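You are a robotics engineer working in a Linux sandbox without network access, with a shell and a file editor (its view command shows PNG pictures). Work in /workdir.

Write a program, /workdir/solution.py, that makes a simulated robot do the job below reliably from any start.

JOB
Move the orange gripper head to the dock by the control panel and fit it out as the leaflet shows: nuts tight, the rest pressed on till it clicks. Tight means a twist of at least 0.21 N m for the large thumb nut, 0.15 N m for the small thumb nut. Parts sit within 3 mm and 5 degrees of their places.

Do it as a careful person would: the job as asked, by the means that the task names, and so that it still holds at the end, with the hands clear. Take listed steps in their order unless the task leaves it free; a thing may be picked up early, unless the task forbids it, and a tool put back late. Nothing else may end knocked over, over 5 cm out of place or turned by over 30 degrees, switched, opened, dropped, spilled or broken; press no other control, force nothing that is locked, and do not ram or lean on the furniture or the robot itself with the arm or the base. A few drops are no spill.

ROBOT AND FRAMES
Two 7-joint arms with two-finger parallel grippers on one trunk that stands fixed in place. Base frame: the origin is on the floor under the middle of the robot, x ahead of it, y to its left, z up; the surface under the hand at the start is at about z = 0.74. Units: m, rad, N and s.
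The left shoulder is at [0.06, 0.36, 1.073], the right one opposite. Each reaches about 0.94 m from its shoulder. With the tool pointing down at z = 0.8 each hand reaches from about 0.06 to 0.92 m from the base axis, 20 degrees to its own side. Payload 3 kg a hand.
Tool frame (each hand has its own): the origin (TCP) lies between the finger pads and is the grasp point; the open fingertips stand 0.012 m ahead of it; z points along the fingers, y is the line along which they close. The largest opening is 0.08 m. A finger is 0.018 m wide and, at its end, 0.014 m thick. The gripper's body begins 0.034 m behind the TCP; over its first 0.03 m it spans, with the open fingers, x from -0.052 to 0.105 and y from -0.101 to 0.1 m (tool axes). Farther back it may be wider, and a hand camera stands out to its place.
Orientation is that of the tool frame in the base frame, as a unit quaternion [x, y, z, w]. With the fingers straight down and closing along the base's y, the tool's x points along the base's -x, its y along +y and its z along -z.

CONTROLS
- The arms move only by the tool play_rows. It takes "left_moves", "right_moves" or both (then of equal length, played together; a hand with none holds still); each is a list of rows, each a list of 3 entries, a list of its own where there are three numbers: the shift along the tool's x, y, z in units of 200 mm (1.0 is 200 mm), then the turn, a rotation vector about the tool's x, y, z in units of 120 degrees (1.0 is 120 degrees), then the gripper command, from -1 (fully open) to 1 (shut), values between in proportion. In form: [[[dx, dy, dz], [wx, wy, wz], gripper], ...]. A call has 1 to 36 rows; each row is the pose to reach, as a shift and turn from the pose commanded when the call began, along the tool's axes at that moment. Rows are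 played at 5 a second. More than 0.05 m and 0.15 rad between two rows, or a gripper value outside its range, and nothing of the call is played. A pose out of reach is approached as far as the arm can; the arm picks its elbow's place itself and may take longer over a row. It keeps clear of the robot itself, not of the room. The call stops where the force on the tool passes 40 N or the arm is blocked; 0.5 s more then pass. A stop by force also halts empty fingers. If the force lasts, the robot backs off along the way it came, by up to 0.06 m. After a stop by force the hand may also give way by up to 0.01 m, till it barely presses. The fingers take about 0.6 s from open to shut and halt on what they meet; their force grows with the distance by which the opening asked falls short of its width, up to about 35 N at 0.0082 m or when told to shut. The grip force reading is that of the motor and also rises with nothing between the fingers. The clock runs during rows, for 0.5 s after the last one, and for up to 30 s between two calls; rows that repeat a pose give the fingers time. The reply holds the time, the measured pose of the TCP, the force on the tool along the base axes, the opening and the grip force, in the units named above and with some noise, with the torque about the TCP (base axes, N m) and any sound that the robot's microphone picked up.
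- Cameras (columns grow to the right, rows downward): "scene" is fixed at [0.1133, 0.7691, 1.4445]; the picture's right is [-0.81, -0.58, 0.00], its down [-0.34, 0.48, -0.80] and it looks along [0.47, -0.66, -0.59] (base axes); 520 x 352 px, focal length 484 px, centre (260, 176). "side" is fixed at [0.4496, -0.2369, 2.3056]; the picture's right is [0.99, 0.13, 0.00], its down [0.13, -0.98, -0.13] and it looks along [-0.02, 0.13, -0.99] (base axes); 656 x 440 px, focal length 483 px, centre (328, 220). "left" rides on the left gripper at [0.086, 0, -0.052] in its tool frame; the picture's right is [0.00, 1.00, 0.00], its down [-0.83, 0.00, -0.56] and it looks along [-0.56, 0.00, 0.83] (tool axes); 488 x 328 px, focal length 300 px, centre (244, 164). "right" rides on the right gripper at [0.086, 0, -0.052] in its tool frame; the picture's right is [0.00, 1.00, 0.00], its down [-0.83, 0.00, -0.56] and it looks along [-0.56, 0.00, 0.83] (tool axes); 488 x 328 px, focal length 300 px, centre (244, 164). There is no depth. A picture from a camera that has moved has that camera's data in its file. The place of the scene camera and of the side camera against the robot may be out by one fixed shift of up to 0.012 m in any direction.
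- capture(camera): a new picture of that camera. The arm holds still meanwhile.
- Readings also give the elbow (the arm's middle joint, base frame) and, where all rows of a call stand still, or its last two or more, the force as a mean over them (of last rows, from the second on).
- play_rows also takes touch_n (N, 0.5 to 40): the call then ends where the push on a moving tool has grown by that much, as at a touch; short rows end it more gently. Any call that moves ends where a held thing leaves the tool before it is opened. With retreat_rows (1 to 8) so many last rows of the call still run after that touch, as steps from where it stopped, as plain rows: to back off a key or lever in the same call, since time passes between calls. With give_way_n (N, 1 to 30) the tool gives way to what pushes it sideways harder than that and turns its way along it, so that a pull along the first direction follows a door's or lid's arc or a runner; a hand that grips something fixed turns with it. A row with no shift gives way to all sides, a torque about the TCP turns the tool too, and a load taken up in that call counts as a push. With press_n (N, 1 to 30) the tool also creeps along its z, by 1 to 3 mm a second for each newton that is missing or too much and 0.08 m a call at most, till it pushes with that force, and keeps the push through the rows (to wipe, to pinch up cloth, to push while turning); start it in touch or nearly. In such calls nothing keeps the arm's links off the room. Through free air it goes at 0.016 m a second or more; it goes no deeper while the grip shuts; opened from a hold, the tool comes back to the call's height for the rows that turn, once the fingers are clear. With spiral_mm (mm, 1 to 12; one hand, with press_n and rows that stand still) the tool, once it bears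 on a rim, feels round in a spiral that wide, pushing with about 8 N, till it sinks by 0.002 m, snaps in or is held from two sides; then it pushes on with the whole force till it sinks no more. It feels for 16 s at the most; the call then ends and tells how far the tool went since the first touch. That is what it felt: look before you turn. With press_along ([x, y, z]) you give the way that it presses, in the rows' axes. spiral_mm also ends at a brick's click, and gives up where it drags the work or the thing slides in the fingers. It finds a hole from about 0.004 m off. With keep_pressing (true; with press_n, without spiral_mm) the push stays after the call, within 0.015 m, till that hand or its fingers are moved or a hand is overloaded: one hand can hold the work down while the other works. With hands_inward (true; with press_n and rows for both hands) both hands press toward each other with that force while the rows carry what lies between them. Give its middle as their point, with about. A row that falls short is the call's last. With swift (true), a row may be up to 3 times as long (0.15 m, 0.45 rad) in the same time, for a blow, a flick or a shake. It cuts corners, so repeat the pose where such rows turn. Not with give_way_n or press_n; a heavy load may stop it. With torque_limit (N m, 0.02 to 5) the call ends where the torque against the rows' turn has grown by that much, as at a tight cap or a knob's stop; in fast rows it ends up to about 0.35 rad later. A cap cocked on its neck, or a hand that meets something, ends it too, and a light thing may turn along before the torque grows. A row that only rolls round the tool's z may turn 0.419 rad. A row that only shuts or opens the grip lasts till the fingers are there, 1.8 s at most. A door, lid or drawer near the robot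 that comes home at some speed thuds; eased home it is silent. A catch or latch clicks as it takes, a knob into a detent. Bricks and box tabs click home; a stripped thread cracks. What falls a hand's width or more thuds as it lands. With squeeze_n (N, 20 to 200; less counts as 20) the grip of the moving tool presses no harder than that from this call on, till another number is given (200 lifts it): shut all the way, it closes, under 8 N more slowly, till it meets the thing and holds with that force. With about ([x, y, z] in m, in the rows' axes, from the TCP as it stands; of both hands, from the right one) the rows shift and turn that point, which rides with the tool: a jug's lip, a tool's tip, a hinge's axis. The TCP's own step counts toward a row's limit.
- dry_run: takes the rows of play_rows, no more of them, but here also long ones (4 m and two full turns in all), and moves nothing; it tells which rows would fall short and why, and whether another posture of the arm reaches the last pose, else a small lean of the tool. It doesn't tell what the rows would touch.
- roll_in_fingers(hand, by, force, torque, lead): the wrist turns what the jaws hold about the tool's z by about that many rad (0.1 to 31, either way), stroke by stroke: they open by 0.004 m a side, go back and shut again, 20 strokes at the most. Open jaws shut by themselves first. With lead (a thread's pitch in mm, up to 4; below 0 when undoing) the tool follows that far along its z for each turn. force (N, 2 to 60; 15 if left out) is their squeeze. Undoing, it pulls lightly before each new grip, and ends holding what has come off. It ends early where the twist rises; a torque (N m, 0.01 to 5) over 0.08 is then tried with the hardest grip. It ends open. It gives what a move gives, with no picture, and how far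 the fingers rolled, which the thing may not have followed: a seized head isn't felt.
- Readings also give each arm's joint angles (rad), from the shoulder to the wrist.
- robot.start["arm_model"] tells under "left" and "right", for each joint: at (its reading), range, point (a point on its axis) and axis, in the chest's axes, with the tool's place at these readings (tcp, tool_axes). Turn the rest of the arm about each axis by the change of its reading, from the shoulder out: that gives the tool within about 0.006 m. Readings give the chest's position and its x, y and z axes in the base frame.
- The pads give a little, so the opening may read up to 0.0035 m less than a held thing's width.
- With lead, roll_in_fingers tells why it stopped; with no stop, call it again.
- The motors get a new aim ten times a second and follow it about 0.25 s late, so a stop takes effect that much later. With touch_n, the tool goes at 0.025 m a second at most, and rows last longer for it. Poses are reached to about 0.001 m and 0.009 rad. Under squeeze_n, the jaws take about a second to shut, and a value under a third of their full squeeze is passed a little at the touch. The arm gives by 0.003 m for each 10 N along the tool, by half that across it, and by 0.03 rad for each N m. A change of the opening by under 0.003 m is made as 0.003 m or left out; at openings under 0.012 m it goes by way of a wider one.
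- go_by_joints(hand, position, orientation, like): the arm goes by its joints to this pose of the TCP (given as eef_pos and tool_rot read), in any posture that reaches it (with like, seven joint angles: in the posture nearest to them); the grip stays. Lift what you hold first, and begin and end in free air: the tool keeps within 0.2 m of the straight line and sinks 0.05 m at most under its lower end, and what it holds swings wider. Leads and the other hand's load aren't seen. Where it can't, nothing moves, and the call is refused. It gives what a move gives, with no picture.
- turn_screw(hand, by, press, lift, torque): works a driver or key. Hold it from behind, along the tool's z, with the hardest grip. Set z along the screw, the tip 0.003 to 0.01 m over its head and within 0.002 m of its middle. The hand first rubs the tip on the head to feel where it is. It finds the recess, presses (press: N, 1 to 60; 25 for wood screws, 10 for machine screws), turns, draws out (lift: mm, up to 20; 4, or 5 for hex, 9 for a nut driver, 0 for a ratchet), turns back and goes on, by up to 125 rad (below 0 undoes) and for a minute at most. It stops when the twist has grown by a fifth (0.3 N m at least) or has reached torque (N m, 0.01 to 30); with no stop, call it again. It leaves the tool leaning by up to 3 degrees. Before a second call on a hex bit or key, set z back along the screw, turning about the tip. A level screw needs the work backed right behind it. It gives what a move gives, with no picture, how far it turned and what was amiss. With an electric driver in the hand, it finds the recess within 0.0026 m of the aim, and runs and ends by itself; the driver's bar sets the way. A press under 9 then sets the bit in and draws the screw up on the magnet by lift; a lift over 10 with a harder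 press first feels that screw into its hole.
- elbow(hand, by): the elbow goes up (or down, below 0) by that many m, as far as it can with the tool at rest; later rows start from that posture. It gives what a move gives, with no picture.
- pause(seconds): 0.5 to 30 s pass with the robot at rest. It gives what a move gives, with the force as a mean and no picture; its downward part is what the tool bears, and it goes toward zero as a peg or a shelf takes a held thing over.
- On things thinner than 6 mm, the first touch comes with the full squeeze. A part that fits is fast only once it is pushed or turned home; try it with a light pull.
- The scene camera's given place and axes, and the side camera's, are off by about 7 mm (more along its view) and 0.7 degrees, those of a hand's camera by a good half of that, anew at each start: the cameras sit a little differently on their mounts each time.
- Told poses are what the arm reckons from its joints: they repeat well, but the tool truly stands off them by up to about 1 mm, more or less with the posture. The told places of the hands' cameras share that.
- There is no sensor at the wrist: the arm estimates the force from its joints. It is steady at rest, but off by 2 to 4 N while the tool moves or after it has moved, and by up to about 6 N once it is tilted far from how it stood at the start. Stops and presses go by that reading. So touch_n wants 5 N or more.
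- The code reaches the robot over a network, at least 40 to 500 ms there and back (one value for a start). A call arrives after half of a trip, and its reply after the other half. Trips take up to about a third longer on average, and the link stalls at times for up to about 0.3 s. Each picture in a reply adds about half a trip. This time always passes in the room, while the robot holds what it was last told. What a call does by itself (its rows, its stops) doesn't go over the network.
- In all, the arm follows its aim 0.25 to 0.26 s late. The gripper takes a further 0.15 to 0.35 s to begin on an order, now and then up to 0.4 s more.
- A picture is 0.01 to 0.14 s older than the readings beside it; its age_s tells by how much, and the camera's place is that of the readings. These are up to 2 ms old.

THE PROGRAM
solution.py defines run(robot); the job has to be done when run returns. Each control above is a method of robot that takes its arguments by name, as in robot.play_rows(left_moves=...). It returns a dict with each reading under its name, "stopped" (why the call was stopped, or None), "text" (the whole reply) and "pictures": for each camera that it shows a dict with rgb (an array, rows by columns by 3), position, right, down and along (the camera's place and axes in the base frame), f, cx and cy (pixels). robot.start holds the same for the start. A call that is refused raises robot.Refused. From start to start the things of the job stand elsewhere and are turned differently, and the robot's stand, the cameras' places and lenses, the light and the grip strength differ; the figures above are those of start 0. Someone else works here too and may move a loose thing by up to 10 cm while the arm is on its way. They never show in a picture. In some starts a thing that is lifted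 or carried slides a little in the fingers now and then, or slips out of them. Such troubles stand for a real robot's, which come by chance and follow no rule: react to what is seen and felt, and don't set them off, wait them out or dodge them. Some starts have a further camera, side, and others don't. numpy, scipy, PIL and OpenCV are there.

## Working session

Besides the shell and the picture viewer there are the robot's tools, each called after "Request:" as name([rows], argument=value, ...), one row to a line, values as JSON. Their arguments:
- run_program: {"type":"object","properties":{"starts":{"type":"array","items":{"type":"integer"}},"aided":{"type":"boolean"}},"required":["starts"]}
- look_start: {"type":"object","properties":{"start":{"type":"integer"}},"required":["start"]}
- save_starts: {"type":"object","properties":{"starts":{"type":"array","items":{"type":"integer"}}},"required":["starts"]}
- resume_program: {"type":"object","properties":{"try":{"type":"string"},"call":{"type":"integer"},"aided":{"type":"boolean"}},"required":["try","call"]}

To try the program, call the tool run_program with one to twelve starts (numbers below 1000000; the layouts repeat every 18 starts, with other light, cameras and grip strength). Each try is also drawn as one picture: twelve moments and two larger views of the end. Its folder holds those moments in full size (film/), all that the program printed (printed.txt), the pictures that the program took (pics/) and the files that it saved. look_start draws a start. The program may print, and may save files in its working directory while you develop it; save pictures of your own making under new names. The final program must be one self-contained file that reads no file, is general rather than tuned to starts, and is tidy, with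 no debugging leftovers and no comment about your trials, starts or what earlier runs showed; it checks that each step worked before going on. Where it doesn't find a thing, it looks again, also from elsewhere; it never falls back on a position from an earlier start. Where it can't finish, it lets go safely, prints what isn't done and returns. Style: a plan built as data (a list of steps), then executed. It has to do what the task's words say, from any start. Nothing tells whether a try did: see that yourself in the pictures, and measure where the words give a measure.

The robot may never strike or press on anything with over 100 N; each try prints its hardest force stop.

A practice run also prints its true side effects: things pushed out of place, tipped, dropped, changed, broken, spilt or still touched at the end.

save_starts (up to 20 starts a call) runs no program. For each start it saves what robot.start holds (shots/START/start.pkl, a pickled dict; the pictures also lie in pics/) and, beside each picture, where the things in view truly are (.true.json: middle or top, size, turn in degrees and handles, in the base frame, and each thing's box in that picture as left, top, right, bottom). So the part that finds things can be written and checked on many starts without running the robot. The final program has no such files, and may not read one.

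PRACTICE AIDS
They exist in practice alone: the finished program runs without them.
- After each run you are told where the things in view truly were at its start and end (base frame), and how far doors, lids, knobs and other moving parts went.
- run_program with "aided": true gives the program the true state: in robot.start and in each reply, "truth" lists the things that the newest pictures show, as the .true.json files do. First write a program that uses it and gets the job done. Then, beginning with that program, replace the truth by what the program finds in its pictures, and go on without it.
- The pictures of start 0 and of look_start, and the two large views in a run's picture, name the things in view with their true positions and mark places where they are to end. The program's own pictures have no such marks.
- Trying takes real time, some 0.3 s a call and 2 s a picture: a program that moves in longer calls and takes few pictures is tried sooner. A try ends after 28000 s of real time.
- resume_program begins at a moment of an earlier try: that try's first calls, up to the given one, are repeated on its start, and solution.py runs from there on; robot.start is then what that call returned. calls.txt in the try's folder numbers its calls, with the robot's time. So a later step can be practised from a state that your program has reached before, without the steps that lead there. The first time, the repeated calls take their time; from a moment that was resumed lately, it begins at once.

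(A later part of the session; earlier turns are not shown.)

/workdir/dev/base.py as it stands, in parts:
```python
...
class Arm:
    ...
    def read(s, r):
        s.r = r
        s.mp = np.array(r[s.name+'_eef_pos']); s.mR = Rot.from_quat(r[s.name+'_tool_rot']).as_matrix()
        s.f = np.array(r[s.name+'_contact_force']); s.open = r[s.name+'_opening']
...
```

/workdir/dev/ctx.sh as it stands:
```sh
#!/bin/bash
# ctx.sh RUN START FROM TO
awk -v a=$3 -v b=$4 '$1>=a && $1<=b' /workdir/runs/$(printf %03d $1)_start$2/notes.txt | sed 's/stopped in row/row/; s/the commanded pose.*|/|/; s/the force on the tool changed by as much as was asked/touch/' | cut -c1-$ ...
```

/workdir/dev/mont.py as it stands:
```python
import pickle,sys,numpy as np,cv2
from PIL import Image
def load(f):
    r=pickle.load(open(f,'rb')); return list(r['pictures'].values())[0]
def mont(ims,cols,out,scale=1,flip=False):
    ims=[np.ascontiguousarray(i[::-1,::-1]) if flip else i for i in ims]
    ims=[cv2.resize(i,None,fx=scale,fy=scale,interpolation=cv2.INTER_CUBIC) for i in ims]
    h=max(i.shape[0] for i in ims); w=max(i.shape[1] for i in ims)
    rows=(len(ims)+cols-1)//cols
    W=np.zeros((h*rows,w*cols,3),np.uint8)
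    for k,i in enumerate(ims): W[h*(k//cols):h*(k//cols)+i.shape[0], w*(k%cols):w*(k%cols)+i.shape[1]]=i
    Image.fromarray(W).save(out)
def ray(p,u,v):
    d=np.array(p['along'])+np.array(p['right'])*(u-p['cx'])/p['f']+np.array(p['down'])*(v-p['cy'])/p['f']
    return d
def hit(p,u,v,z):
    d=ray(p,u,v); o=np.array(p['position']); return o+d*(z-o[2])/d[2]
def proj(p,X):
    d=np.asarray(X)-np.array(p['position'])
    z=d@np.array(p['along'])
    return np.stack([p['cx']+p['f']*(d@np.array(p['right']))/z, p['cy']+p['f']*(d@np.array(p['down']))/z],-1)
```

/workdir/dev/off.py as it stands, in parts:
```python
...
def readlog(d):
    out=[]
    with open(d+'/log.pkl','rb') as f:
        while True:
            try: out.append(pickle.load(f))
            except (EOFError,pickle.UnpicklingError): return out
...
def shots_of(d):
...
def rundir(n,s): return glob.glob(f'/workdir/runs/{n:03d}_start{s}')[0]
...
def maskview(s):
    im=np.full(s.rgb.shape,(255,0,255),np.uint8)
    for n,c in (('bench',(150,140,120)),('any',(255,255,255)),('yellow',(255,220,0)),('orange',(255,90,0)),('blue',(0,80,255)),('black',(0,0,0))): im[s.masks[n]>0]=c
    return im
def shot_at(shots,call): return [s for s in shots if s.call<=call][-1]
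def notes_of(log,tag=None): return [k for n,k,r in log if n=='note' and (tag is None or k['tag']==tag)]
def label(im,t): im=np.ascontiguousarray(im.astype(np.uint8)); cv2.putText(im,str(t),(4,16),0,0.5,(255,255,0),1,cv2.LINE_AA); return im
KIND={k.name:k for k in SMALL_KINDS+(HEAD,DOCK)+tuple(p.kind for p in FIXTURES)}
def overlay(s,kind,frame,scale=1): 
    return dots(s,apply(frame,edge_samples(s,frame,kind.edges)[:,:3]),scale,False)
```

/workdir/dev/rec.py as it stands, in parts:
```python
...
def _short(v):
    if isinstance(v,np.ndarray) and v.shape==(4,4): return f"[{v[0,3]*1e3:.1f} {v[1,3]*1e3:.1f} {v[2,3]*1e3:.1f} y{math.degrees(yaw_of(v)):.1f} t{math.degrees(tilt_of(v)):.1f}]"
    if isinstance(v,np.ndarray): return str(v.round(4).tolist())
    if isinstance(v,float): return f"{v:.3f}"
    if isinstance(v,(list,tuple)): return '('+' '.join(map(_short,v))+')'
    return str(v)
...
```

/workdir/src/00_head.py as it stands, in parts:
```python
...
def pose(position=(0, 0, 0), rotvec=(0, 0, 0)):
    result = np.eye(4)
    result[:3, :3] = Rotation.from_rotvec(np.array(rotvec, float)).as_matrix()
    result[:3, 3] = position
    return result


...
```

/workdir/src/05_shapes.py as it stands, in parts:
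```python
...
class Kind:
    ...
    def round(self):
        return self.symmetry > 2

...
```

```bash
cd /workdir; cat > tmp/t29.py <<'EOF'
exec(open('/workdir/dev/off.py').read())
import itertools
for st in (55,59,62,65):
    log=readlog(rundir(16,st)); calls=[x for x in log[1:] if x[0] not in('note','state')]
    for i,(n,k,r) in enumerate(calls):
        if 'left the tool' in str(r.get('stopped')):
            a='left' if 'left_moves' in k else 'right'; p=[c for c in calls[:i] if c[0]!='capture'][-1][2]
            print(st,i+1,a,'from',p[a+'_eef_pos'],p['t'],'to',r[a+'_eef_pos'],r['t'],'open',p[a+'_opening'],r[a+'_opening'],'F',p[a+'_grasp_force'],r[a+'_grasp_force'],len(k[a+'_moves']))
            near=[]
            for c in calls[i:i+8]:
                for x in c[2].get('truth') or []:
                    if x['tilt']>3 and x['name'] in KIND: near.append((x['name'],tuple(x['centre']),x['tilt'],x['yaw'],tuple(x['foot_top_z'])))
            print('   ',set(near))
    last={}
    for c in calls:
        for x in c[2].get('truth') or []:
            if x['tilt']>8 and x['name'] in KIND: last[(x['name'],tuple(x['centre']),x['tilt'],x['yaw'],tuple(x['foot_top_z']))]=c[2].get('t')
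    for k,v in last.items(): print('      ',k,v)
print(calls[73][2]['text'])
EOF
python3 tmp/t29.py; dev/ctx.sh 16 55 160 200
```

```text
55 144 right from [0.5987, -0.22, 0.7583] 223.8 to [0.5983, -0.2203, 0.8878] 225.7 open 0.0198 0.0 F 30.2 23.4 17
    {('small thumb nut', (0.608, -0.235, 0.751), 90, -131.0, (0.736, 0.765)), ('small thumb nut', (0.606, -0.234, 0.751), 81, -118.0, (0.735, 0.767))}
       ('small thumb nut', (0.606, -0.234, 0.751), 81, -118.0, (0.735, 0.767)) 225.7
       ('small thumb nut', (0.608, -0.235, 0.751), 90, -131.0, (0.736, 0.765)) 366.2
       ('gripper finger', (0.498, -0.127, 0.772), 13, -127.0, (0.748, 0.795)) None
       ('gripper finger', (0.498, -0.127, 0.766), 14, -127.0, (0.743, 0.79)) 334.7
       ('small thumb nut', (0.449, -0.173, 0.751), 90, -34.0, (0.736, 0.765)) 366.2
59 74 left from [0.4359, -0.143, 0.7582] 138.2 to [0.4356, -0.1429, 0.8303] 140.0 open 0.0294 0.0 F 30.9 23.0 23
    {('large thumb nut', (0.399, -0.124, 0.751), 176, -23.0, (0.74, 0.762)), ('large thumb nut', (0.397, -0.124, 0.75), 180, -22.0, (0.74, 0.76))}
59 117 right from [0.5457, -0.0499, 0.7593] 225.1 to [0.5449, -0.0502, 0.8288] 226.8 open 0.0296 0.0195 F 31.5 0.2 24
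    {('large thumb nut', (0.552, -0.05, 0.752), 5, 87.0, (0.74, 0.763)), ('large thumb nut', (0.512, 0.09, 0.778), 180, 83.0, (0.768, 0.788))}
       ('large thumb nut', (0.399, -0.124, 0.751), 176, -23.0, (0.74, 0.762)) 140.0
       ('large thumb nut', (0.397, -0.124, 0.75), 180, -22.0, (0.74, 0.76)) 174.8
       ('large thumb nut', (0.397, -0.123, 0.75), 180, -22.0, (0.74, 0.76)) 176.9
       ('large thumb nut', (0.515, 0.091, 0.799), 180, 83.0, (0.789, 0.809)) None
       ('large thumb nut', (0.513, 0.09, 0.796), 179, 82.0, (0.786, 0.806)) 184.3
       ('large thumb nut', (0.513, 0.089, 0.796), 179, 83.0, (0.786, 0.807)) 185.5
       ('large thumb nut', (0.513, 0.09, 0.795), 180, 83.0, (0.785, 0.805)) 186.7
       ('large thumb nut', (0.513, 0.09, 0.779), 179, 83.0, (0.769, 0.789)) 188.6
       ('large thumb nut', (0.512, 0.09, 0.778), 180, 83.0, (0.768, 0.788)) 733.9
       ('large thumb nut', (0.512, 0.091, 0.778), 180, 83.0, (0.768, 0.788)) 408.2
       ('large thumb nut', (0.511, 0.09, 0.778), 180, 83.0, (0.768, 0.788)) 547.5
       ('large thumb nut', (0.512, 0.091, 0.778), 180, 82.0, (0.768, 0.788)) 751.1
       ('large thumb nut', (0.511, 0.09, 0.778), 180, 82.0, (0.768, 0.788)) 628.5
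       ('large thumb nut', (0.513, 0.09, 0.778), 180, 83.0, (0.768, 0.788)) 714.4
       ('large thumb nut', (0.512, 0.09, 0.778), 180, 82.0, (0.768, 0.788)) 803.9
62 157 left from [0.475, -0.0899, 0.7546] 233.1 to [0.5182, -0.0395, 0.8801] 235.9 open 0.0219 0.0 F 37.4 29.0 23
    {('gripper finger', (0.495, -0.062, 0.765), 4, 14.0, (0.749, 0.78))}
       ('gripper finger', (0.631, -0.005, 0.837), 9, -92.0, (0.817, 0.857)) 489.6
       ('black finger tip', (0.605, 0.013, 0.858), 10, -16.0, (0.84, 0.877)) 489.6
       ('gripper finger', (0.631, 0.084, 0.837), 9, 93.0, (0.816, 0.857)) 556.6
       ('black finger tip', (0.605, 0.066, 0.858), 9, -118.0, (0.839, 0.876)) 556.6
65 74 left from [0.4802, -0.1007, 0.7596] 100.5 to [0.4802, -0.1001, 0.8287] 101.9 open 0.0289 0.0 F 28.7 21.1 25
    {('large thumb nut', (0.501, -0.111, 0.755), 90, -120.0, (0.734, 0.776))}
65 130 left from [0.4381, 0.0348, 0.7545] 191.5 to [0.4373, 0.0354, 0.8682] 193.3 open 0.0218 0.0 F 28.9 22.3 24
    {('large thumb nut', (0.501, -0.111, 0.755), 90, -120.0, (0.734, 0.776)), ('gripper finger', (0.463, 0.041, 0.764), 29, -7.0, (0.74, 0.789))}
       ('large thumb nut', (0.501, -0.111, 0.755), 90, -120.0, (0.734, 0.776)) 490.6
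       ('gripper finger', (0.463, 0.041, 0.764), 29, -7.0, (0.74, 0.789)) 490.6
t: 101.9
left_eef_pos: [0.4802, -0.1001, 0.8287]
left_tool_rot: [0.867, 0.498, 0.002, -0.001]
left_contact_force: [2.1, -0.5, -1.8]
left_torque: [-0.06, 0.16, 0.01]
left_opening: 0.0
left_grasp_force: 21.1
left_joint angles: [0.785, 0.571, 0.047, 1.932, -0.047, 0.641, -1.237]
left_elbow: [0.2269, 0.188, 1.2951]
right_eef_pos: [0.3592, -0.4995, 1.051]
right_tool_rot: [0.004, 1.0, 0.0, -0.001]
right_contact_force: [-0.3, 0.3, -1.4]
right_torque: [-0.1, -0.1, 0.02]
right_opening: 0.08
right_grasp_force: 0.1
right_joint angles: [-0.278, -0.684, -0.152, 2.749, -0.11, 1.075, -0.335]
right_elbow: [-0.075, -0.3349, 1.369]
left joints allow a turn about the tool's z of: [2.967, -3.84]
chest position: [0.0001, 0.0, 1.073]
chest axes: [[1.0, 0.0, -0.0001], [0.0, 1.0, 0.0001], [0.0001, -0.0001, 1.0]]
stopped in row 5 (left hand): the held thing left the tool; the commanded pose is now the measured one
161 t=251 hover: kind=small thumb nut was=[607.7 -235.1 740.0 y-0.0 t0.0] seen=()
161 t=251 tracked: seen=[607.6 -233.1 740.0 y-0.1 t0.0] share=0.372
167 t=260 trouble: what=the small thumb nut was not where it was expected
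167 t=260 trouble: what=GAVE UP the small thumb nut was not where it was expected
167 t=260 move: kind=yellow part pusher arm=right cost=0.053 at=[437.8 215.8 740.0 y-0.0 t0.0] to=[530.2 39.9 815.6 y89.8 t0.0]
169 t=265 hover: kind=yellow part pusher was=[437.8 215.8 740.0 y-0.0 t0.0] seen=(([438.6 214.7 740.0 y-0.0 t0.0] 0.987))
172 t=270 close: kind=yellow part pusher was=[438.6 214.7 740.0 y-0.0 t0.0] seen=[439.0 214.1 740.0 y-0.0 t0.0] share=0.640
175 t=274 gripped: kind=yellow part pusher held=[0.4 0.0 35.6 y105.0 t0.4] opening=0.031
177 t=278 in hand: kind=yellow part pusher change=[0.0001, -0.0002, 0.0012] share=0.763 held=[0.4 0.0 35.6 y105.0 t0.4] seen=[530.0 39.9 838.5 y-15.3 t0.2]
177 t=278 base: kind=orange gripper head was=[530.2 39.9 760.6 y89.8 t0.0] seen=[530.1 39.9 760.4 y90.1 t0.0] share=0.657
    179 play_rows: row 5 (right hand): touch; | 
179 t=281 lowered: kind=yellow part pusher tool=[529.7 40.4 849.8 y90.0 t0.4] at=[529.7 40.8 852.0 y90.2 t0.4] seat=[530.1 39.9 815.4 y90.1 t0.0]
    180 play_rows: row 2 (right hand): it sank and bears again, or is held from two sides; | snap
180 t=291 pressed: z=0.815 at=[530.3 39.9 815.7 y-14.8 t0.9] heard=snap
183 t=293 seated: kind=yellow part pusher was=[530.1 39.9 815.4 y90.1 t0.0] seen=[531.0 39.7 815.4 y90.1 t0.1] share=0.543
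183 t=293 move: kind=black finger tip arm=right cost=0.181 at=[621.2 -377.6 740.0 y0.0 t0.0] to=[560.4 11.9 835.4 y-89.9 t0.0]
185 t=297 hover: kind=black finger tip was=[621.2 -377.6 740.0 y0.0 t0.0] seen=(([621.0 -377.2 740.0 y0.0 t0.0] 0.884))
188 t=302 close: kind=black finger tip was=[621.0 -377.2 740.0 y0.0 t0.0] seen=[621.6 -377.3 740.0 y-0.0 t0.0] share=1.000
190 t=304 gripped: kind=black finger tip held=[0.4 0.0 26.9 y45.2 t0.2] opening=0.015
192 t=309 in hand: kind=black finger tip change=[0.0002, 0.0001, 0.0009] share=0.800 held=[0.4 0.0 26.9 y45.2 t0.2] seen=[560.0 11.2 859.7 y60.0 t0.2]
192 t=309 base: kind=gripper finger was=[530.5 -5.2 821.4 y-89.9 t0.0] seen=[531.1 -4.1 821.2 y-89.4 t0.1] share=0.887
    194 play_rows: row 5 (right hand): touch; | 
194 t=312 lowered: kind=black finger tip tool=[560.7 13.5 861.2 y105.7 t0.2] at=[561.6 13.3 866.1 y105.7 t0.3] seat=[560.9 13.2 835.2 y-89.4 t0.1]
    195 play_rows: row 2 (right hand): it sank and bears again, or is held from two sides; | 
195 t=320 pressed: z=0.835 at=[561.9 11.5 839.0 y60.1 t1.0] heard=
    196 play_rows: row 2 (right hand): it sank and bears again, or is held from two sides; | 
196 t=330 pressed: z=0.835 at=[562.2 14.0 838.0 y59.5 t0.7] heard=
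196 t=330 trouble: what=the black finger tip did not click
199 t=334 in hand: kind=black finger tip change=[0.0001, -0.0001, -0.0003] share=1.000 held=[0.4 -0.2 26.0 y45.2 t0.2] seen=[530.0 -129.9 785.4 y30.1 t0.1]
```

```bash
cd /workdir; cat > dev/pic.py <<'EOF'
"""pic.py RUN:START:CALL[:tag] ... -> tmp/a.png ; overlays the frame noted at that call"""
exec(open('/workdir/dev/off.py').read())
ims=[]; cache={}
for a in sys.argv[1:]:
    run,st,call=map(int,a.split(':')[:3]); tag=(a.split(':')+[None])[3]
    if (run,st) not in cache: cache={(run,st):shots_of(rundir(run,st))}
    arms,shots,log=cache[run,st]; s=shot_at(shots,call)
    im=s.rgb.astype(np.uint8).copy()
    if tag=='m': im=maskview(s)
    elif tag:
        k=[k for k in notes_of(log) if k['call']==call and k['tag'].startswith(tag)][0]
        im=overlay(s,KIND[k['kind']],k['seen'])
    ims.append(label(im,a))
mont(ims,min(4,len(ims)) if len(ims)!=4 else 2,'/workdir/tmp/a.png')
EOF
W=200; for x in "57 350 356" "61 392 397" "56 376 389" "64 334 360" "70 376 415"; do echo == $x; W=200 dev/ctx.sh 16 $x; done; python3 dev/pic.py 16:57:354:in 16:61:395:in 16:67:371:in 16:70:394:in 16:56:382:seated 16:64:336:seated 16:70:378:seated 16:64:357:in
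```

```text
== 57 350 356
352 t=638 gripped: kind=blue air coupling held=[0.2 0.0 29.2 y14.8 t0.1] opening=0.017
354 t=645 in hand: kind=blue air coupling change=[0.0002, -0.0001, 0.0015] share=0.243 held=[0.2 0.0 29.2 y14.8 t0.1] seen=[479.3 233.4 831.6 y75.0 t0.1]
354 t=645 trouble: what=the blue air coupling does not sit in the fingers as it should
== 61 392 397
392 t=790 gripped: kind=blue air coupling held=[-0.1 0.0 29.1 y-75.2 t0.2] opening=0.017
395 t=799 in hand: kind=blue air coupling change=[0.0002, 0.0001, 0.0009] share=0.282 held=[-0.1 0.0 29.1 y-75.2 t0.2] seen=[679.1 234.5 831.2 y165.7 t0.2]
395 t=799 trouble: what=the blue air coupling does not sit in the fingers as it should
== 56 376 389
376 t=704 in hand: kind=blue air coupling change=[0.0007, -0.0, 0.0031] share=0.455 held=[0.1 0.0 28.8 y-89.8 t0.2] seen=[627.1 234.4 833.1 y-179.4 t0.1]
376 t=704 base: kind=orange gripper head was=[627.9 141.6 759.3 y90.8 t0.0] seen=[629.7 141.6 759.2 y90.6 t0.0] share=0.737
    378 play_rows: row 3 (left hand): touch; | 
378 t=707 lowered: kind=blue air coupling tool=[628.1 234.7 814.8 y90.8 t0.2] at=[628.3 234.0 829.2 y90.8 t0.3] seat=[628.7 234.6 789.1 y90.6 t0.0]
    379 play_rows: row 2 (left hand): it sank and bears again, or is held from two sides; | snap
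379 t=710 pressed: z=0.789 at=[628.6 233.2 792.8 y-179.7 t0.4] heard=snap
382 t=713 seated: kind=blue air coupling was=[628.7 234.6 789.1 y90.6 t0.0] seen=[628.7 234.6 789.1 y90.6 t0.0] share=0.000
388 t=722 trouble: what=the blue air coupling is not seen on its seat
== 64 334 360
335 t=620 seated: kind=blue air coupling was=[529.7 83.4 789.9 y90.2 t0.0] seen=[529.7 83.4 789.9 y90.2 t0.0] share=0.000
342 t=636 trouble: what=the blue air coupling is not seen on its seat
342 t=636 move: kind=blue air coupling arm=right cost=1.028 at=[396.0 -385.8 740.0 y0.0 t0.0] to=[529.7 83.4 789.9 y90.2 t0.0]
345 t=642 hover: kind=blue air coupling was=[396.0 -385.8 740.0 y0.0 t0.0] seen=(([396.4 -384.6 740.0 y-0.0 t0.0] 0.943))
348 t=648 close: kind=blue air coupling was=[396.4 -384.6 740.0 y-0.0 t0.0] seen=[396.2 -385.7 740.0 y-0.0 t0.0] share=0.825
350 t=650 gripped: kind=blue air coupling held=[-0.2 0.0 28.9 y44.7 t0.1] opening=0.017
352 t=657 in hand: kind=blue air coupling change=[-0.0013, 0.0002, 0.0012] share=0.711 held=[-0.2 0.0 28.9 y44.7 t0.1] seen=[527.5 84.1 831.6 y45.0 t0.3]
352 t=657 base: kind=orange gripper head was=[530.0 -9.6 759.9 y90.2 t0.0] seen=[529.1 -9.7 759.9 y90.3 t0.0] share=0.381
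    354 play_rows: row 2 (right hand): the force on the tool passed its limit at 42 N (the readings are from after the | 
354 t=660 trouble: what=the hand met something
357 t=664 in hand: kind=blue air coupling change=[-0.0003, -0.0, -0.0088] share=0.344 held=[-0.3 1.4 27.7 y44.7 t0.5] seen=[469.8 149.9 775.6 y30.1 t0.1]
357 t=664 trouble: what=the blue air coupling does not sit in the fingers as it should
357 t=664 trouble: what=GAVE UP the blue air coupling does not sit in the fingers as it should
360 t=667 in hand: kind=blue air coupling change=[-0.0002, 0.0, -0.0088] share=0.359 held=[-0.3 1.4 27.7 y44.7 t0.5] seen=[469.7 150.3 775.4 y29.7 t0.1]
== 70 376 415
378 t=649 seated: kind=blue air coupling was=[679.2 231.0 789.3 y90.2 t0.0] seen=[679.2 231.0 789.3 y90.2 t0.0] share=0.000
384 t=657 trouble: what=the blue air coupling is not seen on its seat
384 t=657 move: kind=blue air coupling arm=left cost=1.137 at=[589.8 -17.3 740.0 y0.0 t0.0] to=[681.0 233.1 789.2 y90.0 t0.0]
386 t=660 hover: kind=blue air coupling was=[589.8 -17.3 740.0 y0.0 t0.0] seen=(([591.2 -16.9 740.0 y0.0 t0.0] 0.951))
389 t=665 close: kind=blue air coupling was=[591.2 -16.9 740.0 y0.0 t0.0] seen=[591.3 -16.7 740.0 y-0.0 t0.0] share=0.913
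391 t=668 gripped: kind=blue air coupling held=[0.1 0.0 28.5 y-90.1 t0.4] opening=0.017
394 t=677 in hand: kind=blue air coupling change=[0.0001, -0.0, -0.0007] share=0.270 held=[0.1 0.0 28.5 y-90.1 t0.4] seen=[681.8 233.1 830.2 y-179.9 t0.2]
394 t=677 trouble: what=the blue air coupling does not sit in the fingers as it should
397 t=685 in hand: kind=blue air coupling change=[-0.0002, 0.0003, -0.0003] share=0.944 held=[0.1 0.0 28.5 y-90.1 t0.4] seen=[530.6 129.1 785.2 y60.5 t0.1]
401 t=691 move: kind=blue air coupling arm=left cost=1.151 at=[530.3 129.8 740.0 y-0.0 t0.0] to=[681.0 233.1 789.2 y90.0 t0.0]
403 t=692 hover: kind=blue air coupling was=[530.3 129.8 740.0 y-0.0 t0.0] seen=(([529.7 129.9 740.0 y-0.0 t0.0] 0.934))
406 t=698 close: kind=blue air coupling was=[529.7 129.9 740.0 y-0.0 t0.0] seen=[530.1 129.9 740.0 y0.0 t0.0] share=0.897
408 t=700 gripped: kind=blue air coupling held=[-0.0 0.0 29.1 y-30.1 t0.3] opening=0.017
410 t=705 in hand: kind=blue air coupling change=[-0.0001, 0.0003, 0.0015] share=0.889 held=[-0.0 0.0 29.1 y-30.1 t0.3] seen=[682.6 233.8 824.0 y-59.4 t0.2]
410 t=705 base: kind=orange gripper head was=[681.0 140.1 759.2 y90.0 t0.0] seen=[681.2 140.3 759.4 y89.7 t0.1] share=0.790
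    411 play_rows: row 2 (left hand): the force on the tool passed its limit at 42 N (the readings are from after the  | 
411 t=706 trouble: what=the hand met something
411 t=706 trouble: what=GAVE UP the hand met something
414 t=712 in hand: kind=blue air coupling change=[0.0, 0.0001, -0.004] share=0.250 held=[0.3 -0.1 27.6 y-30.1 t0.4] seen=[530.4 129.1 781.7 y-0.3 t0.3]
415 t=716 end: Traceback (most recent call last):
  File "/workdir/dev/pic.py", line 11, in <module>
    k=[k for k in notes_of(log) if k['call']==call and k['tag'].startswith(tag)][0]
      ~~~~~~~~~~~~~~~~~~~~~~~~~~~~~~~~~~~~~~~~~~~~~~~~~~~~~~~~~~~~~~~~~~~~~~~~~~^^^
IndexError: list index out of range
```

View /workdir/tmp/a.png

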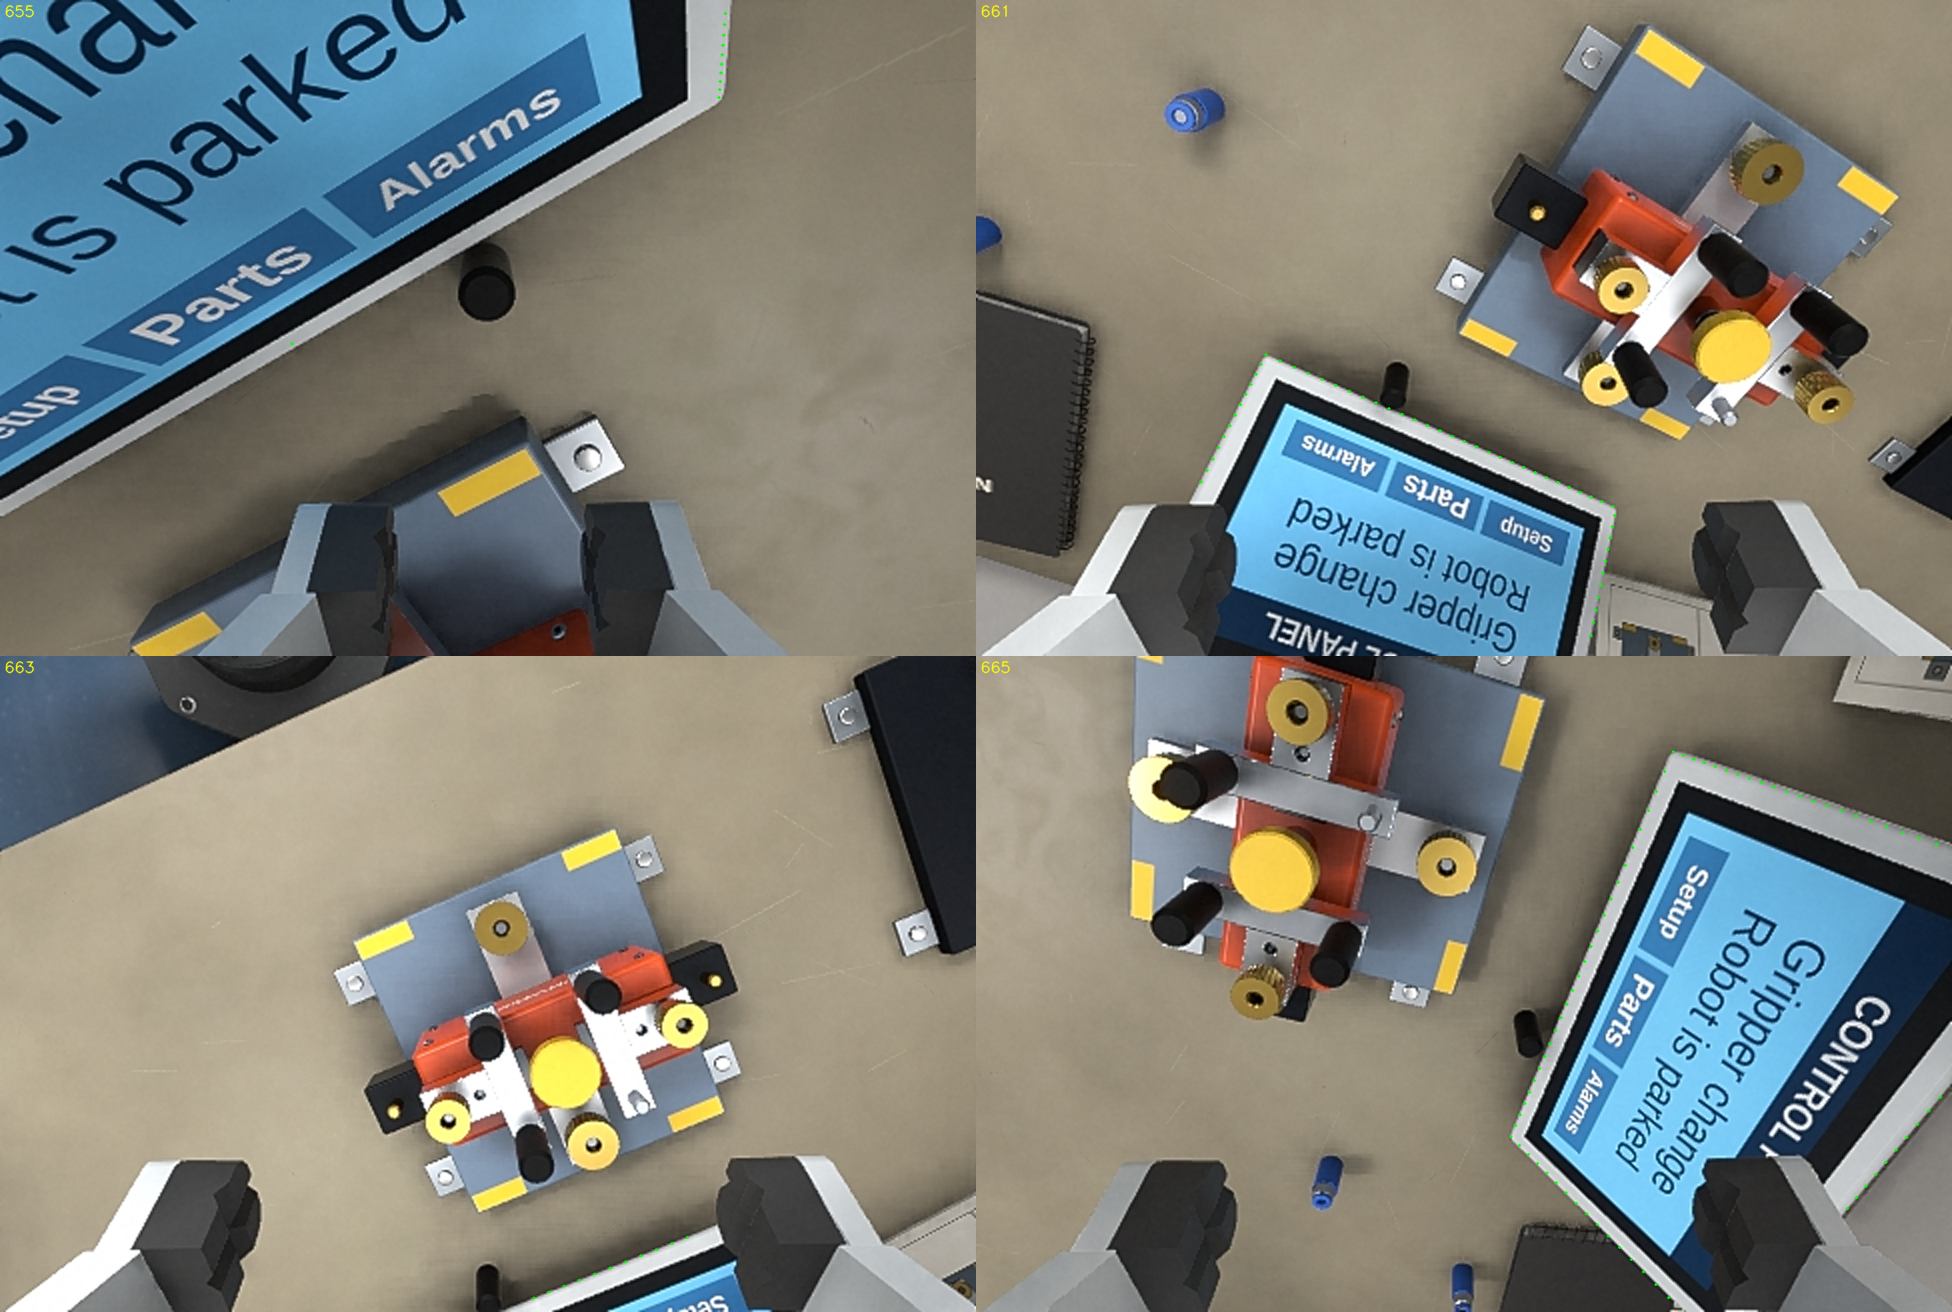

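```bash
cd /workdir; python3 dev/pic.py 16:57:354:in 16:61:395:in 16:67:371:in 16:70:394:in 16:56:382:seated 16:64:335:seated 16:70:378:seated 16:64:357:in
```

```text
(no output)
```

View /workdir/tmp/a.png

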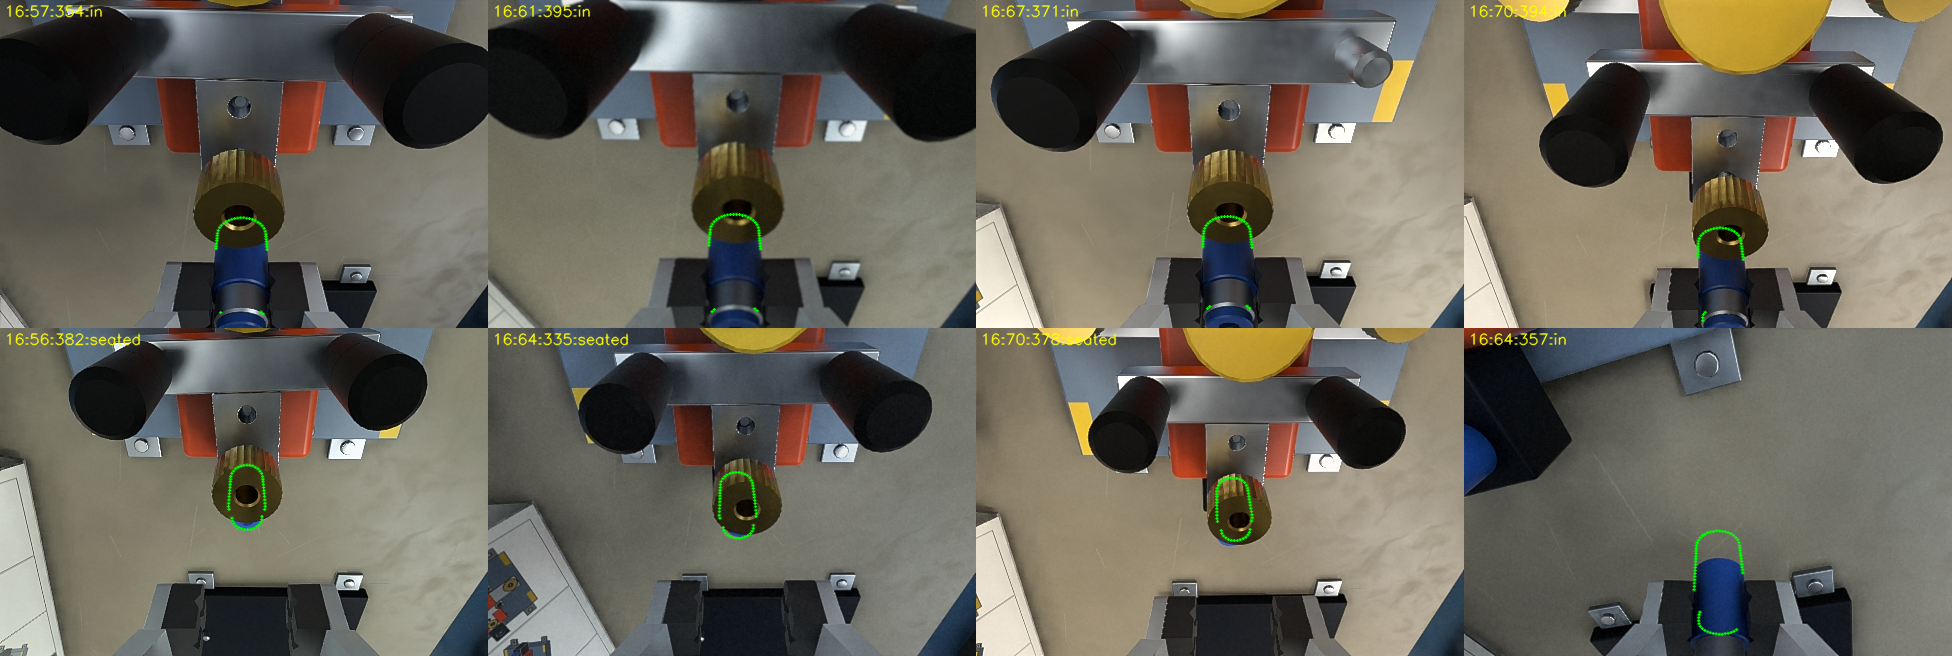

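```bash
cd /workdir; for x in "63 196 232" "63 255 290" "60 330 420" "60 100 113" "57 108 122" "61 84 96" "67 160 176" "59 325 335"; do echo == $x; W=190 dev/ctx.sh 16 $x | grep -v "in hand\|gripped\|base:" | head -22; done
```

```text
== 63 196 232
197 t=302 close: kind=black finger tip was=[274.8 -291.6 740.0 y0.0 t0.0] seen=[274.7 -291.5 740.0 y0.0 t0.0] share=1.000
207 t=319 trouble: what=the hand cannot get there
214 t=327 move: kind=black finger tip arm=right cost=0.456 at=[349.6 -190.1 740.0 y-0.0 t0.0] to=[509.5 16.9 835.1 y90.2 t0.0]
216 t=329 hover: kind=black finger tip was=[349.6 -190.1 740.0 y-0.0 t0.0] seen=(([349.1 -190.9 740.0 y-0.0 t0.0] 0.858))
219 t=335 close: kind=black finger tip was=[349.1 -190.9 740.0 y-0.0 t0.0] seen=[349.5 -190.5 740.0 y0.0 t0.0] share=1.000
230 t=346 trouble: what=the hand cannot get there
== 63 255 290
260 t=381 move: kind=blue air coupling arm=right cost=0.936 at=[558.0 -302.5 740.0 y0.0 t0.0] to=[479.4 83.8 790.8 y90.7 t0.0]
262 t=382 hover: kind=blue air coupling was=[558.0 -302.5 740.0 y0.0 t0.0] seen=()
262 t=382 tracked: seen=[558.0 -302.5 740.0 y0.0 t0.0] share=0.000
268 t=386 trouble: what=the blue air coupling was not where it was expected
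268 t=386 move: kind=blue air coupling arm=right cost=1.083 at=[469.9 -163.4 740.0 y0.0 t0.0] to=[479.4 83.8 790.8 y90.7 t0.0]
270 t=389 hover: kind=blue air coupling was=[469.9 -163.4 740.0 y0.0 t0.0] seen=(([469.7 -163.0 740.0 y0.0 t0.0] 0.919))
274 t=396 close: kind=blue air coupling was=[469.7 -163.0 740.0 y0.0 t0.0] seen=[469.1 -163.3 740.0 y0.0 t0.0] share=0.958
285 t=407 trouble: what=the hand cannot get there
    290 play_rows: row 11 (right hand): touch; | 
== 60 330 420
331 t=580 hover: kind=black finger tip was=[590.4 -70.6 740.0 y0.0 t0.0] seen=(([589.5 -70.7 740.0 y-0.0 t0.0] 0.883))
334 t=586 close: kind=black finger tip was=[589.5 -70.7 740.0 y-0.0 t0.0] seen=[589.8 -70.2 740.0 y0.0 t0.0] share=1.000
    343 play_rows: row 5 (right hand): touch; | 
343 t=598 lowered: kind=black finger tip tool=[500.2 61.6 862.1 y89.2 t0.4] at=[499.9 62.5 867.1 y88.9 t0.5] seat=[500.3 61.6 835.2 y-91.1 t0.0]
    344 play_rows: row 2 (right hand): it sank and bears again, or is held from two sides; | snap
344 t=614 pressed: z=0.835 at=[498.5 59.2 834.4 y-1.5 t1.8] heard=snap
347 t=617 seated: kind=black finger tip was=[500.3 61.6 835.2 y-91.1 t0.0] seen=[499.8 60.4 834.9 y-91.1 t0.2] share=0.906
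347 t=617 move: kind=blue air coupling arm=left cost=1.290 at=[404.7 -227.6 740.0 y0.0 t0.0] to=[530.0 184.4 790.6 y90.4 t0.0]
350 t=625 hover: kind=blue air coupling was=[404.7 -227.6 740.0 y0.0 t0.0] seen=(([406.8 -225.3 740.0 y-0.0 t0.0] 0.928))
353 t=631 close: kind=blue air coupling was=[406.8 -225.3 740.0 y-0.0 t0.0] seen=[406.4 -226.1 740.0 y-0.0 t0.0] share=0.782
    362 play_rows: row 5 (left hand): touch; | 
362 t=645 lowered: kind=blue air coupling tool=[530.3 184.0 820.3 y-89.3 t0.1] at=[530.3 183.5 827.6 y-89.4 t0.3] seat=[530.0 184.3 791.0 y90.4 t0.0]
    363 play_rows: row 2 (left hand): it sank and bears again, or is held from two sides; | snap
363 t=656 pressed: z=0.791 at=[531.4 184.1 788.5 y14.9 t0.9] heard=snap
366 t=658 seated: kind=blue air coupling was=[530.0 184.3 791.0 y90.4 t0.0] seen=[531.5 185.3 791.2 y90.4 t0.0] share=0.760
366 t=658 relay: kind=blue air coupling arm=right cost=0.001 at=[599.5 -433.2 740.0 y0.0 t0.0] to=[430.0 -210.0 740.0 y-0.0 t0.0]
369 t=664 hover: kind=blue air coupling was=[599.5 -433.2 740.0 y0.0 t0.0] seen=(([598.2 -433.0 740.0 y0.0 t0.0] 0.957))
372 t=670 close: kind=blue air coupling was=[598.2 -433.0 740.0 y0.0 t0.0] seen=[598.2 -433.2 740.0 y0.0 t0.0] share=0.782
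383 t=683 relay: kind=blue air coupling arm=right cost=0.000 at=[430.2 -209.6 740.0 y-0.0 t0.0] to=[430.0 -130.0 740.0 y-0.0 t0.0]
385 t=685 hover: kind=blue air coupling was=[430.2 -209.6 740.0 y-0.0 t0.0] seen=(([429.2 -210.6 740.0 y0.0 t0.0] 0.949))
388 t=690 close: kind=blue air coupling was=[429.2 -210.6 740.0 y0.0 t0.0] seen=[429.4 -210.7 740.0 y0.0 t0.0] share=0.724
    397 play_rows: row 9 (right hand): touch; | 
== 60 100 113
101 t=141 hover: kind=large thumb nut was=[379.2 86.7 740.0 y0.0 t0.0] seen=(([381.1 89.0 740.0 y0.0 t0.0] 0.962))
105 t=150 close: kind=large thumb nut was=[381.1 89.0 740.0 y0.0 t0.0] seen=[381.1 89.0 740.0 y0.0 t0.0] share=0.000
112 t=162 trouble: what=the large thumb nut was not where it was expected
112 t=162 move: kind=large thumb nut arm=left cost=0.579 at=[367.5 179.5 740.0 y-0.0 t0.0] to=[598.6 91.9 768.6 y90.4 t0.0]
== 57 108 122
108 t=166 seated: kind=large thumb nut was=[548.2 139.6 775.3 y89.8 t0.0] seen=[547.3 140.5 775.4 y89.8 t0.0] share=0.526
108 t=166 move: kind=gripper finger arm=right cost=0.530 at=[422.0 -70.0 740.0 y-72.8 t0.0] to=[479.9 96.5 820.8 y-90.1 t0.0]
110 t=169 hover: kind=gripper finger was=[422.0 -70.0 740.0 y-72.8 t0.0] seen=()
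110 t=169 tracked: seen=[422.5 -70.4 740.0 y-73.0 t0.0] share=0.977
113 t=175 close: kind=gripper finger was=[422.5 -70.4 740.0 y-73.0 t0.0] seen=[422.5 -70.4 740.0 y-73.0 t0.0] share=0.000
120 t=184 trouble: what=the gripper finger was not where it was expected
120 t=184 move: kind=gripper finger arm=right cost=0.525 at=[366.3 -30.9 740.0 y-81.4 t0.0] to=[479.9 96.5 820.8 y-90.1 t0.0]
122 t=189 hover: kind=gripper finger was=[366.3 -30.9 740.0 y-81.4 t0.0] seen=(([367.2 -30.4 740.0 y-80.1 t0.0] 0.603))
== 61 84 96
84 t=146 hover: kind=large thumb nut was=[474.8 -109.6 740.0 y0.0 t0.0] seen=(([474.1 -110.1 740.0 y0.0 t0.0] 0.929))
87 t=152 close: kind=large thumb nut was=[474.1 -110.1 740.0 y0.0 t0.0] seen=[474.1 -110.1 740.0 y0.0 t0.0] share=0.000
95 t=169 trouble: what=the large thumb nut was not where it was expected
95 t=169 move: kind=large thumb nut arm=left cost=0.467 at=[572.9 -65.2 740.0 y-0.0 t0.0] to=[612.5 140.3 767.6 y90.6 t0.0]
== 67 160 176
    168 play_rows: row 5 (left hand): touch; | 
168 t=294 lowered: kind=small thumb nut tool=[579.2 48.0 854.1 y-74.8 t0.1] at=[579.8 46.3 859.5 y-75.0 t0.5] seat=[578.5 47.3 835.6 y90.2 t0.1]
171 t=296 seated: kind=small thumb nut was=[578.5 47.3 841.6 y90.2 t0.1] seen=[578.4 47.2 841.4 y90.2 t0.1] share=0.627
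171 t=296 move: kind=small thumb nut arm=right cost=3.403 at=[554.6 -135.7 740.0 y0.0 t0.0] to=[578.7 -66.9 835.0 y90.2 t0.0]
174 t=304 hover: kind=small thumb nut was=[554.6 -135.7 740.0 y0.0 t0.0] seen=(([554.8 -134.0 740.0 y-0.0 t0.0] 0.941))
174 t=304 trouble: what=there is no room to grip the small thumb nut
174 t=304 relay: kind=small thumb nut arm=right cost=2.605 at=[554.8 -134.0 740.0 y-0.0 t0.0] to=[450.0 -170.0 740.0 y-0.0 t0.0]
176 t=307 hover: kind=small thumb nut was=[554.8 -134.0 740.0 y-0.0 t0.0] seen=(([554.6 -135.1 740.0 y0.0 t0.0] 0.950))
== 59 325 335
    331 play_rows: row 4 (right hand): touch; | 
331 t=716 lowered: kind=blue air coupling tool=[581.3 183.6 816.5 y90.1 t0.5] at=[580.6 184.0 826.3 y89.8 t0.6] seat=[580.8 183.2 790.2 y90.1 t0.0]
332 t=734 pressed: z=0.790 at=[578.3 184.6 796.1 y44.3 t0.2] heard=
333 t=751 pressed: z=0.790 at=[581.0 184.9 794.8 y45.1 t0.3] heard=
333 t=751 trouble: what=the blue air coupling did not click
```

```bash
cd /workdir; cat > dev/calls.py <<'EOF'
"""calls.py RUN START FROM TO"""
exec(open('/workdir/dev/off.py').read())
log=readlog(rundir(int(sys.argv[1]),int(sys.argv[2]))); calls=[x for x in log[1:] if x[0] not in('note','state')]
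for i,(n,k,r) in enumerate(calls,1):
    if int(sys.argv[3])<=i<=int(sys.argv[4]) and n!='capture':
        a='left' if 'left_moves' in k or k.get('hand')=='left' else 'right'
        if a+'_eef_pos' not in r: print(i,n,r.get('text')); continue
        P=pose(r[a+'_eef_pos'],Rotation.from_quat(r[a+'_tool_rot']).as_rotvec())
        extra=[l for l in r['text'].split('\n') if not l.startswith(('t:','left','right','chest'))]
        print(i,n[:4],a[0],len(k.get(a+'_moves',[])),f"t={r['t']:.1f}",_short(P),'o',r[a+'_opening'],'F',r[a+'_contact_force'],'q',np.round(r[a+'_joint angles'],2),' '.join(extra)[:int(os.environ.get('W',130))])
EOF
python3 dev/calls.py 16 63 196 208; python3 dev/calls.py 16 63 258 262; python3 dev/calls.py 16 59 329 334; python3 - <<'EOF'
exec(open('/workdir/dev/off.py').read())
log=readlog(rundir(16,63)); print(log[0][2]['arm_model']['right'])
EOF
```

```text
196 play r 21 t=301.8 [299.7 -265.0 853.0 y62.9 t0.5] o 0.0315 F [1.3, 1.5, -0.3] q [ 2.53  1.32 -1.58  3.03  1.53  1.33 -1.6 ] 
198 play r 8 t=303.0 [299.1 -268.9 841.5 y62.7 t0.5] o 0.0315 F [1.2, 0.8, 0.5] q [ 2.5   1.2  -1.55  3.03  1.54  1.21 -1.61] 
199 play r 7 t=304.1 [296.9 -270.9 830.6 y62.3 t0.5] o 0.0315 F [0.7, -0.2, -0.9] q [ 2.48  1.14 -1.51  3.03  1.57  1.14 -1.62] 
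200 play r 6 t=305.9 [275.0 -291.6 767.5 y60.2 t0.4] o 0.0315 F [1.0, -0.9, 1.0] q [ 2.18  0.82 -1.17  3.    1.84  0.77 -1.83] 
201 play r 1 t=307.1 [274.7 -291.7 767.1 y60.2 t0.4] o 0.0147 F [1.1, -0.7, 0.5] q [ 2.17  0.82 -1.17  3.    1.84  0.78 -1.83] 
202 play r 23 t=312.7 [273.6 -292.4 907.8 y60.2 t0.4] o 0.0143 F [1.6, 1.8, -1.6] q [-1.93  0.22  2.34  2.74  2.86 -0.57 -3.53] 
204 play r 33 t=315.1 [317.8 -235.6 901.1 y57.2 t1.4] o 0.0143 F [-0.2, 0.5, -2.0] q [-0.92  0.15  1.47  2.55  2.85 -0.57 -3.35] 
205 play r 27 t=316.3 [332.7 -216.5 900.3 y56.3 t2.1] o 0.0143 F [-0.4, 0.3, -1.2] q [-0.6   0.16  1.18  2.49  2.85 -0.57 -3.3 ] 
206 play r 25 t=317.7 [347.1 -196.8 900.6 y55.3 t3.7] o 0.0143 F [1.2, -1.1, -1.2] q [-0.35  0.17  0.97  2.43  2.84 -0.57 -3.26] 
207 play r 23 t=318.7 [354.0 -187.5 900.0 y55.3 t4.1] o 0.0143 F [0.6, 1.4, -2.0] q [-0.23  0.18  0.86  2.4   2.86 -0.57 -3.26] 
208 play r 4 t=319.6 [353.7 -187.5 902.2 y55.4 t4.1] o 0.0143 F [0.1, 0.5, -2.5] q [-0.24  0.18  0.86  2.4   2.87 -0.57 -3.27] 
258 play r 9 t=378.2 [390.8 -171.5 767.2 y75.5 t0.8] o 0.0143 F [0.7, 0.6, -0.3] q [ 0.09  0.64  0.58  2.22  2.39 -0.5  -3.19] 
259 play r 1 t=379.5 [390.8 -171.5 767.2 y75.5 t0.8] o 0.0262 F [0.7, 0.5, -0.2] q [ 0.09  0.64  0.58  2.22  2.39 -0.5  -3.19] 
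260 play r 4 t=380.9 [390.8 -171.2 837.0 y75.6 t0.8] o 0.0262 F [0.4, 0.2, -2.6] q [ 0.2   0.44  0.4   2.2   2.83 -0.57 -3.62] 
261 play r 6 t=382.4 [407.8 -185.2 838.3 y71.7 t0.1] o 0.0343 F [0.0, 1.3, -0.5] q [ 0.15  0.44  0.39  2.18  2.83 -0.57 -3.62] 
329 play r 1 t=713.2 [581.5 183.5 832.9 y90.4 t0.1] o 0.0168 F [-1.6, -1.8, 1.2] q [ 0.68  0.95  0.18  1.24 -0.18  0.97 -0.69] 
330 play r 1 t=714.4 [581.6 183.7 832.0 y90.4 t0.6] o 0.0168 F [-1.7, -1.7, 1.6] q [ 0.68  0.96  0.18  1.23 -0.17  0.98 -0.7 ] 
331 play r 5 t=716.1 [580.6 184.0 826.3 y89.8 t0.6] o 0.0168 F [-0.9, -1.4, -2.1] q [ 0.68  0.96  0.18  1.23 -0.17  0.97 -0.68] stopped in row 4 (right hand): the force on the tool changed by as much as was asked; the commanded pose now lies on the row's lin
332 play r 2 t=733.9 [578.8 184.8 822.3 y89.4 t0.6] o 0.0168 F [-4.4, -3.3, 9.4] q [ 0.68  0.96  0.19  1.24 -0.18  0.95 -0.67] the right tool went since the first touch: [-0.0023, 0.0006, -0.0023]
333 play r 2 t=751.1 [581.4 185.1 821.0 y90.2 t0.6] o 0.0168 F [-4.6, -0.6, 9.0] q [ 0.67  0.98  0.2   1.23 -0.19  0.96 -0.68] the right tool went since the first touch: [0.0028, 0.0003, -0.0014]
334 play r 4 t=752.8 [582.7 183.2 849.7 y90.2 t0.3] o 0.0168 F [-0.4, -1.6, -0.3] q [ 0.67  0.93  0.2   1.24 -0.18  1.   -0.68] 
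{'at': [0.06353, -0.53023, 0.07959, 2.60368, 0.04573, 1.06744, 0.10908], 'range': [[-2.86234, 2.86234], [-1.72788, 1.72788], [-2.86234, 2.86234], [0.10472, 3.03687], [-2.86234, 2.86234], [-0.57596, 3.12414], [-3.64774, 2.07694]], 'point': [[0.06, -0.36, 0.0], [0.06, -0.36, 0.0], [-0.0995, -0.3702, 0.2726], [-0.0291, -0.3591, 0.3142], [0.3443, -0.314, 0.2011], [0.3443, -0.314, 0.2011], [0.4317, -0.3043, 0.0941]], 'axis': [[0.0, 0.0, 1.0], [-0.0636, 0.998, 0.0], [-0.5047, -0.0321, 0.8627], [-0.1319, 0.9905, -0.0402], [0.8706, 0.0963, -0.4826], [-0.11, 0.9939, -0.0002], [-0.0003, -0.0002, -1.0]], 'slides': [False, False, False, False, False, False, False], 'tcp': [0.4317, -0.3043, -0.0059], 'tool_axes': [[-1.0, -0.0011, 0.0003], [-0.0011, 1.0, -0.0002], [-0.0003, -0.0002, -1.0]]}
```

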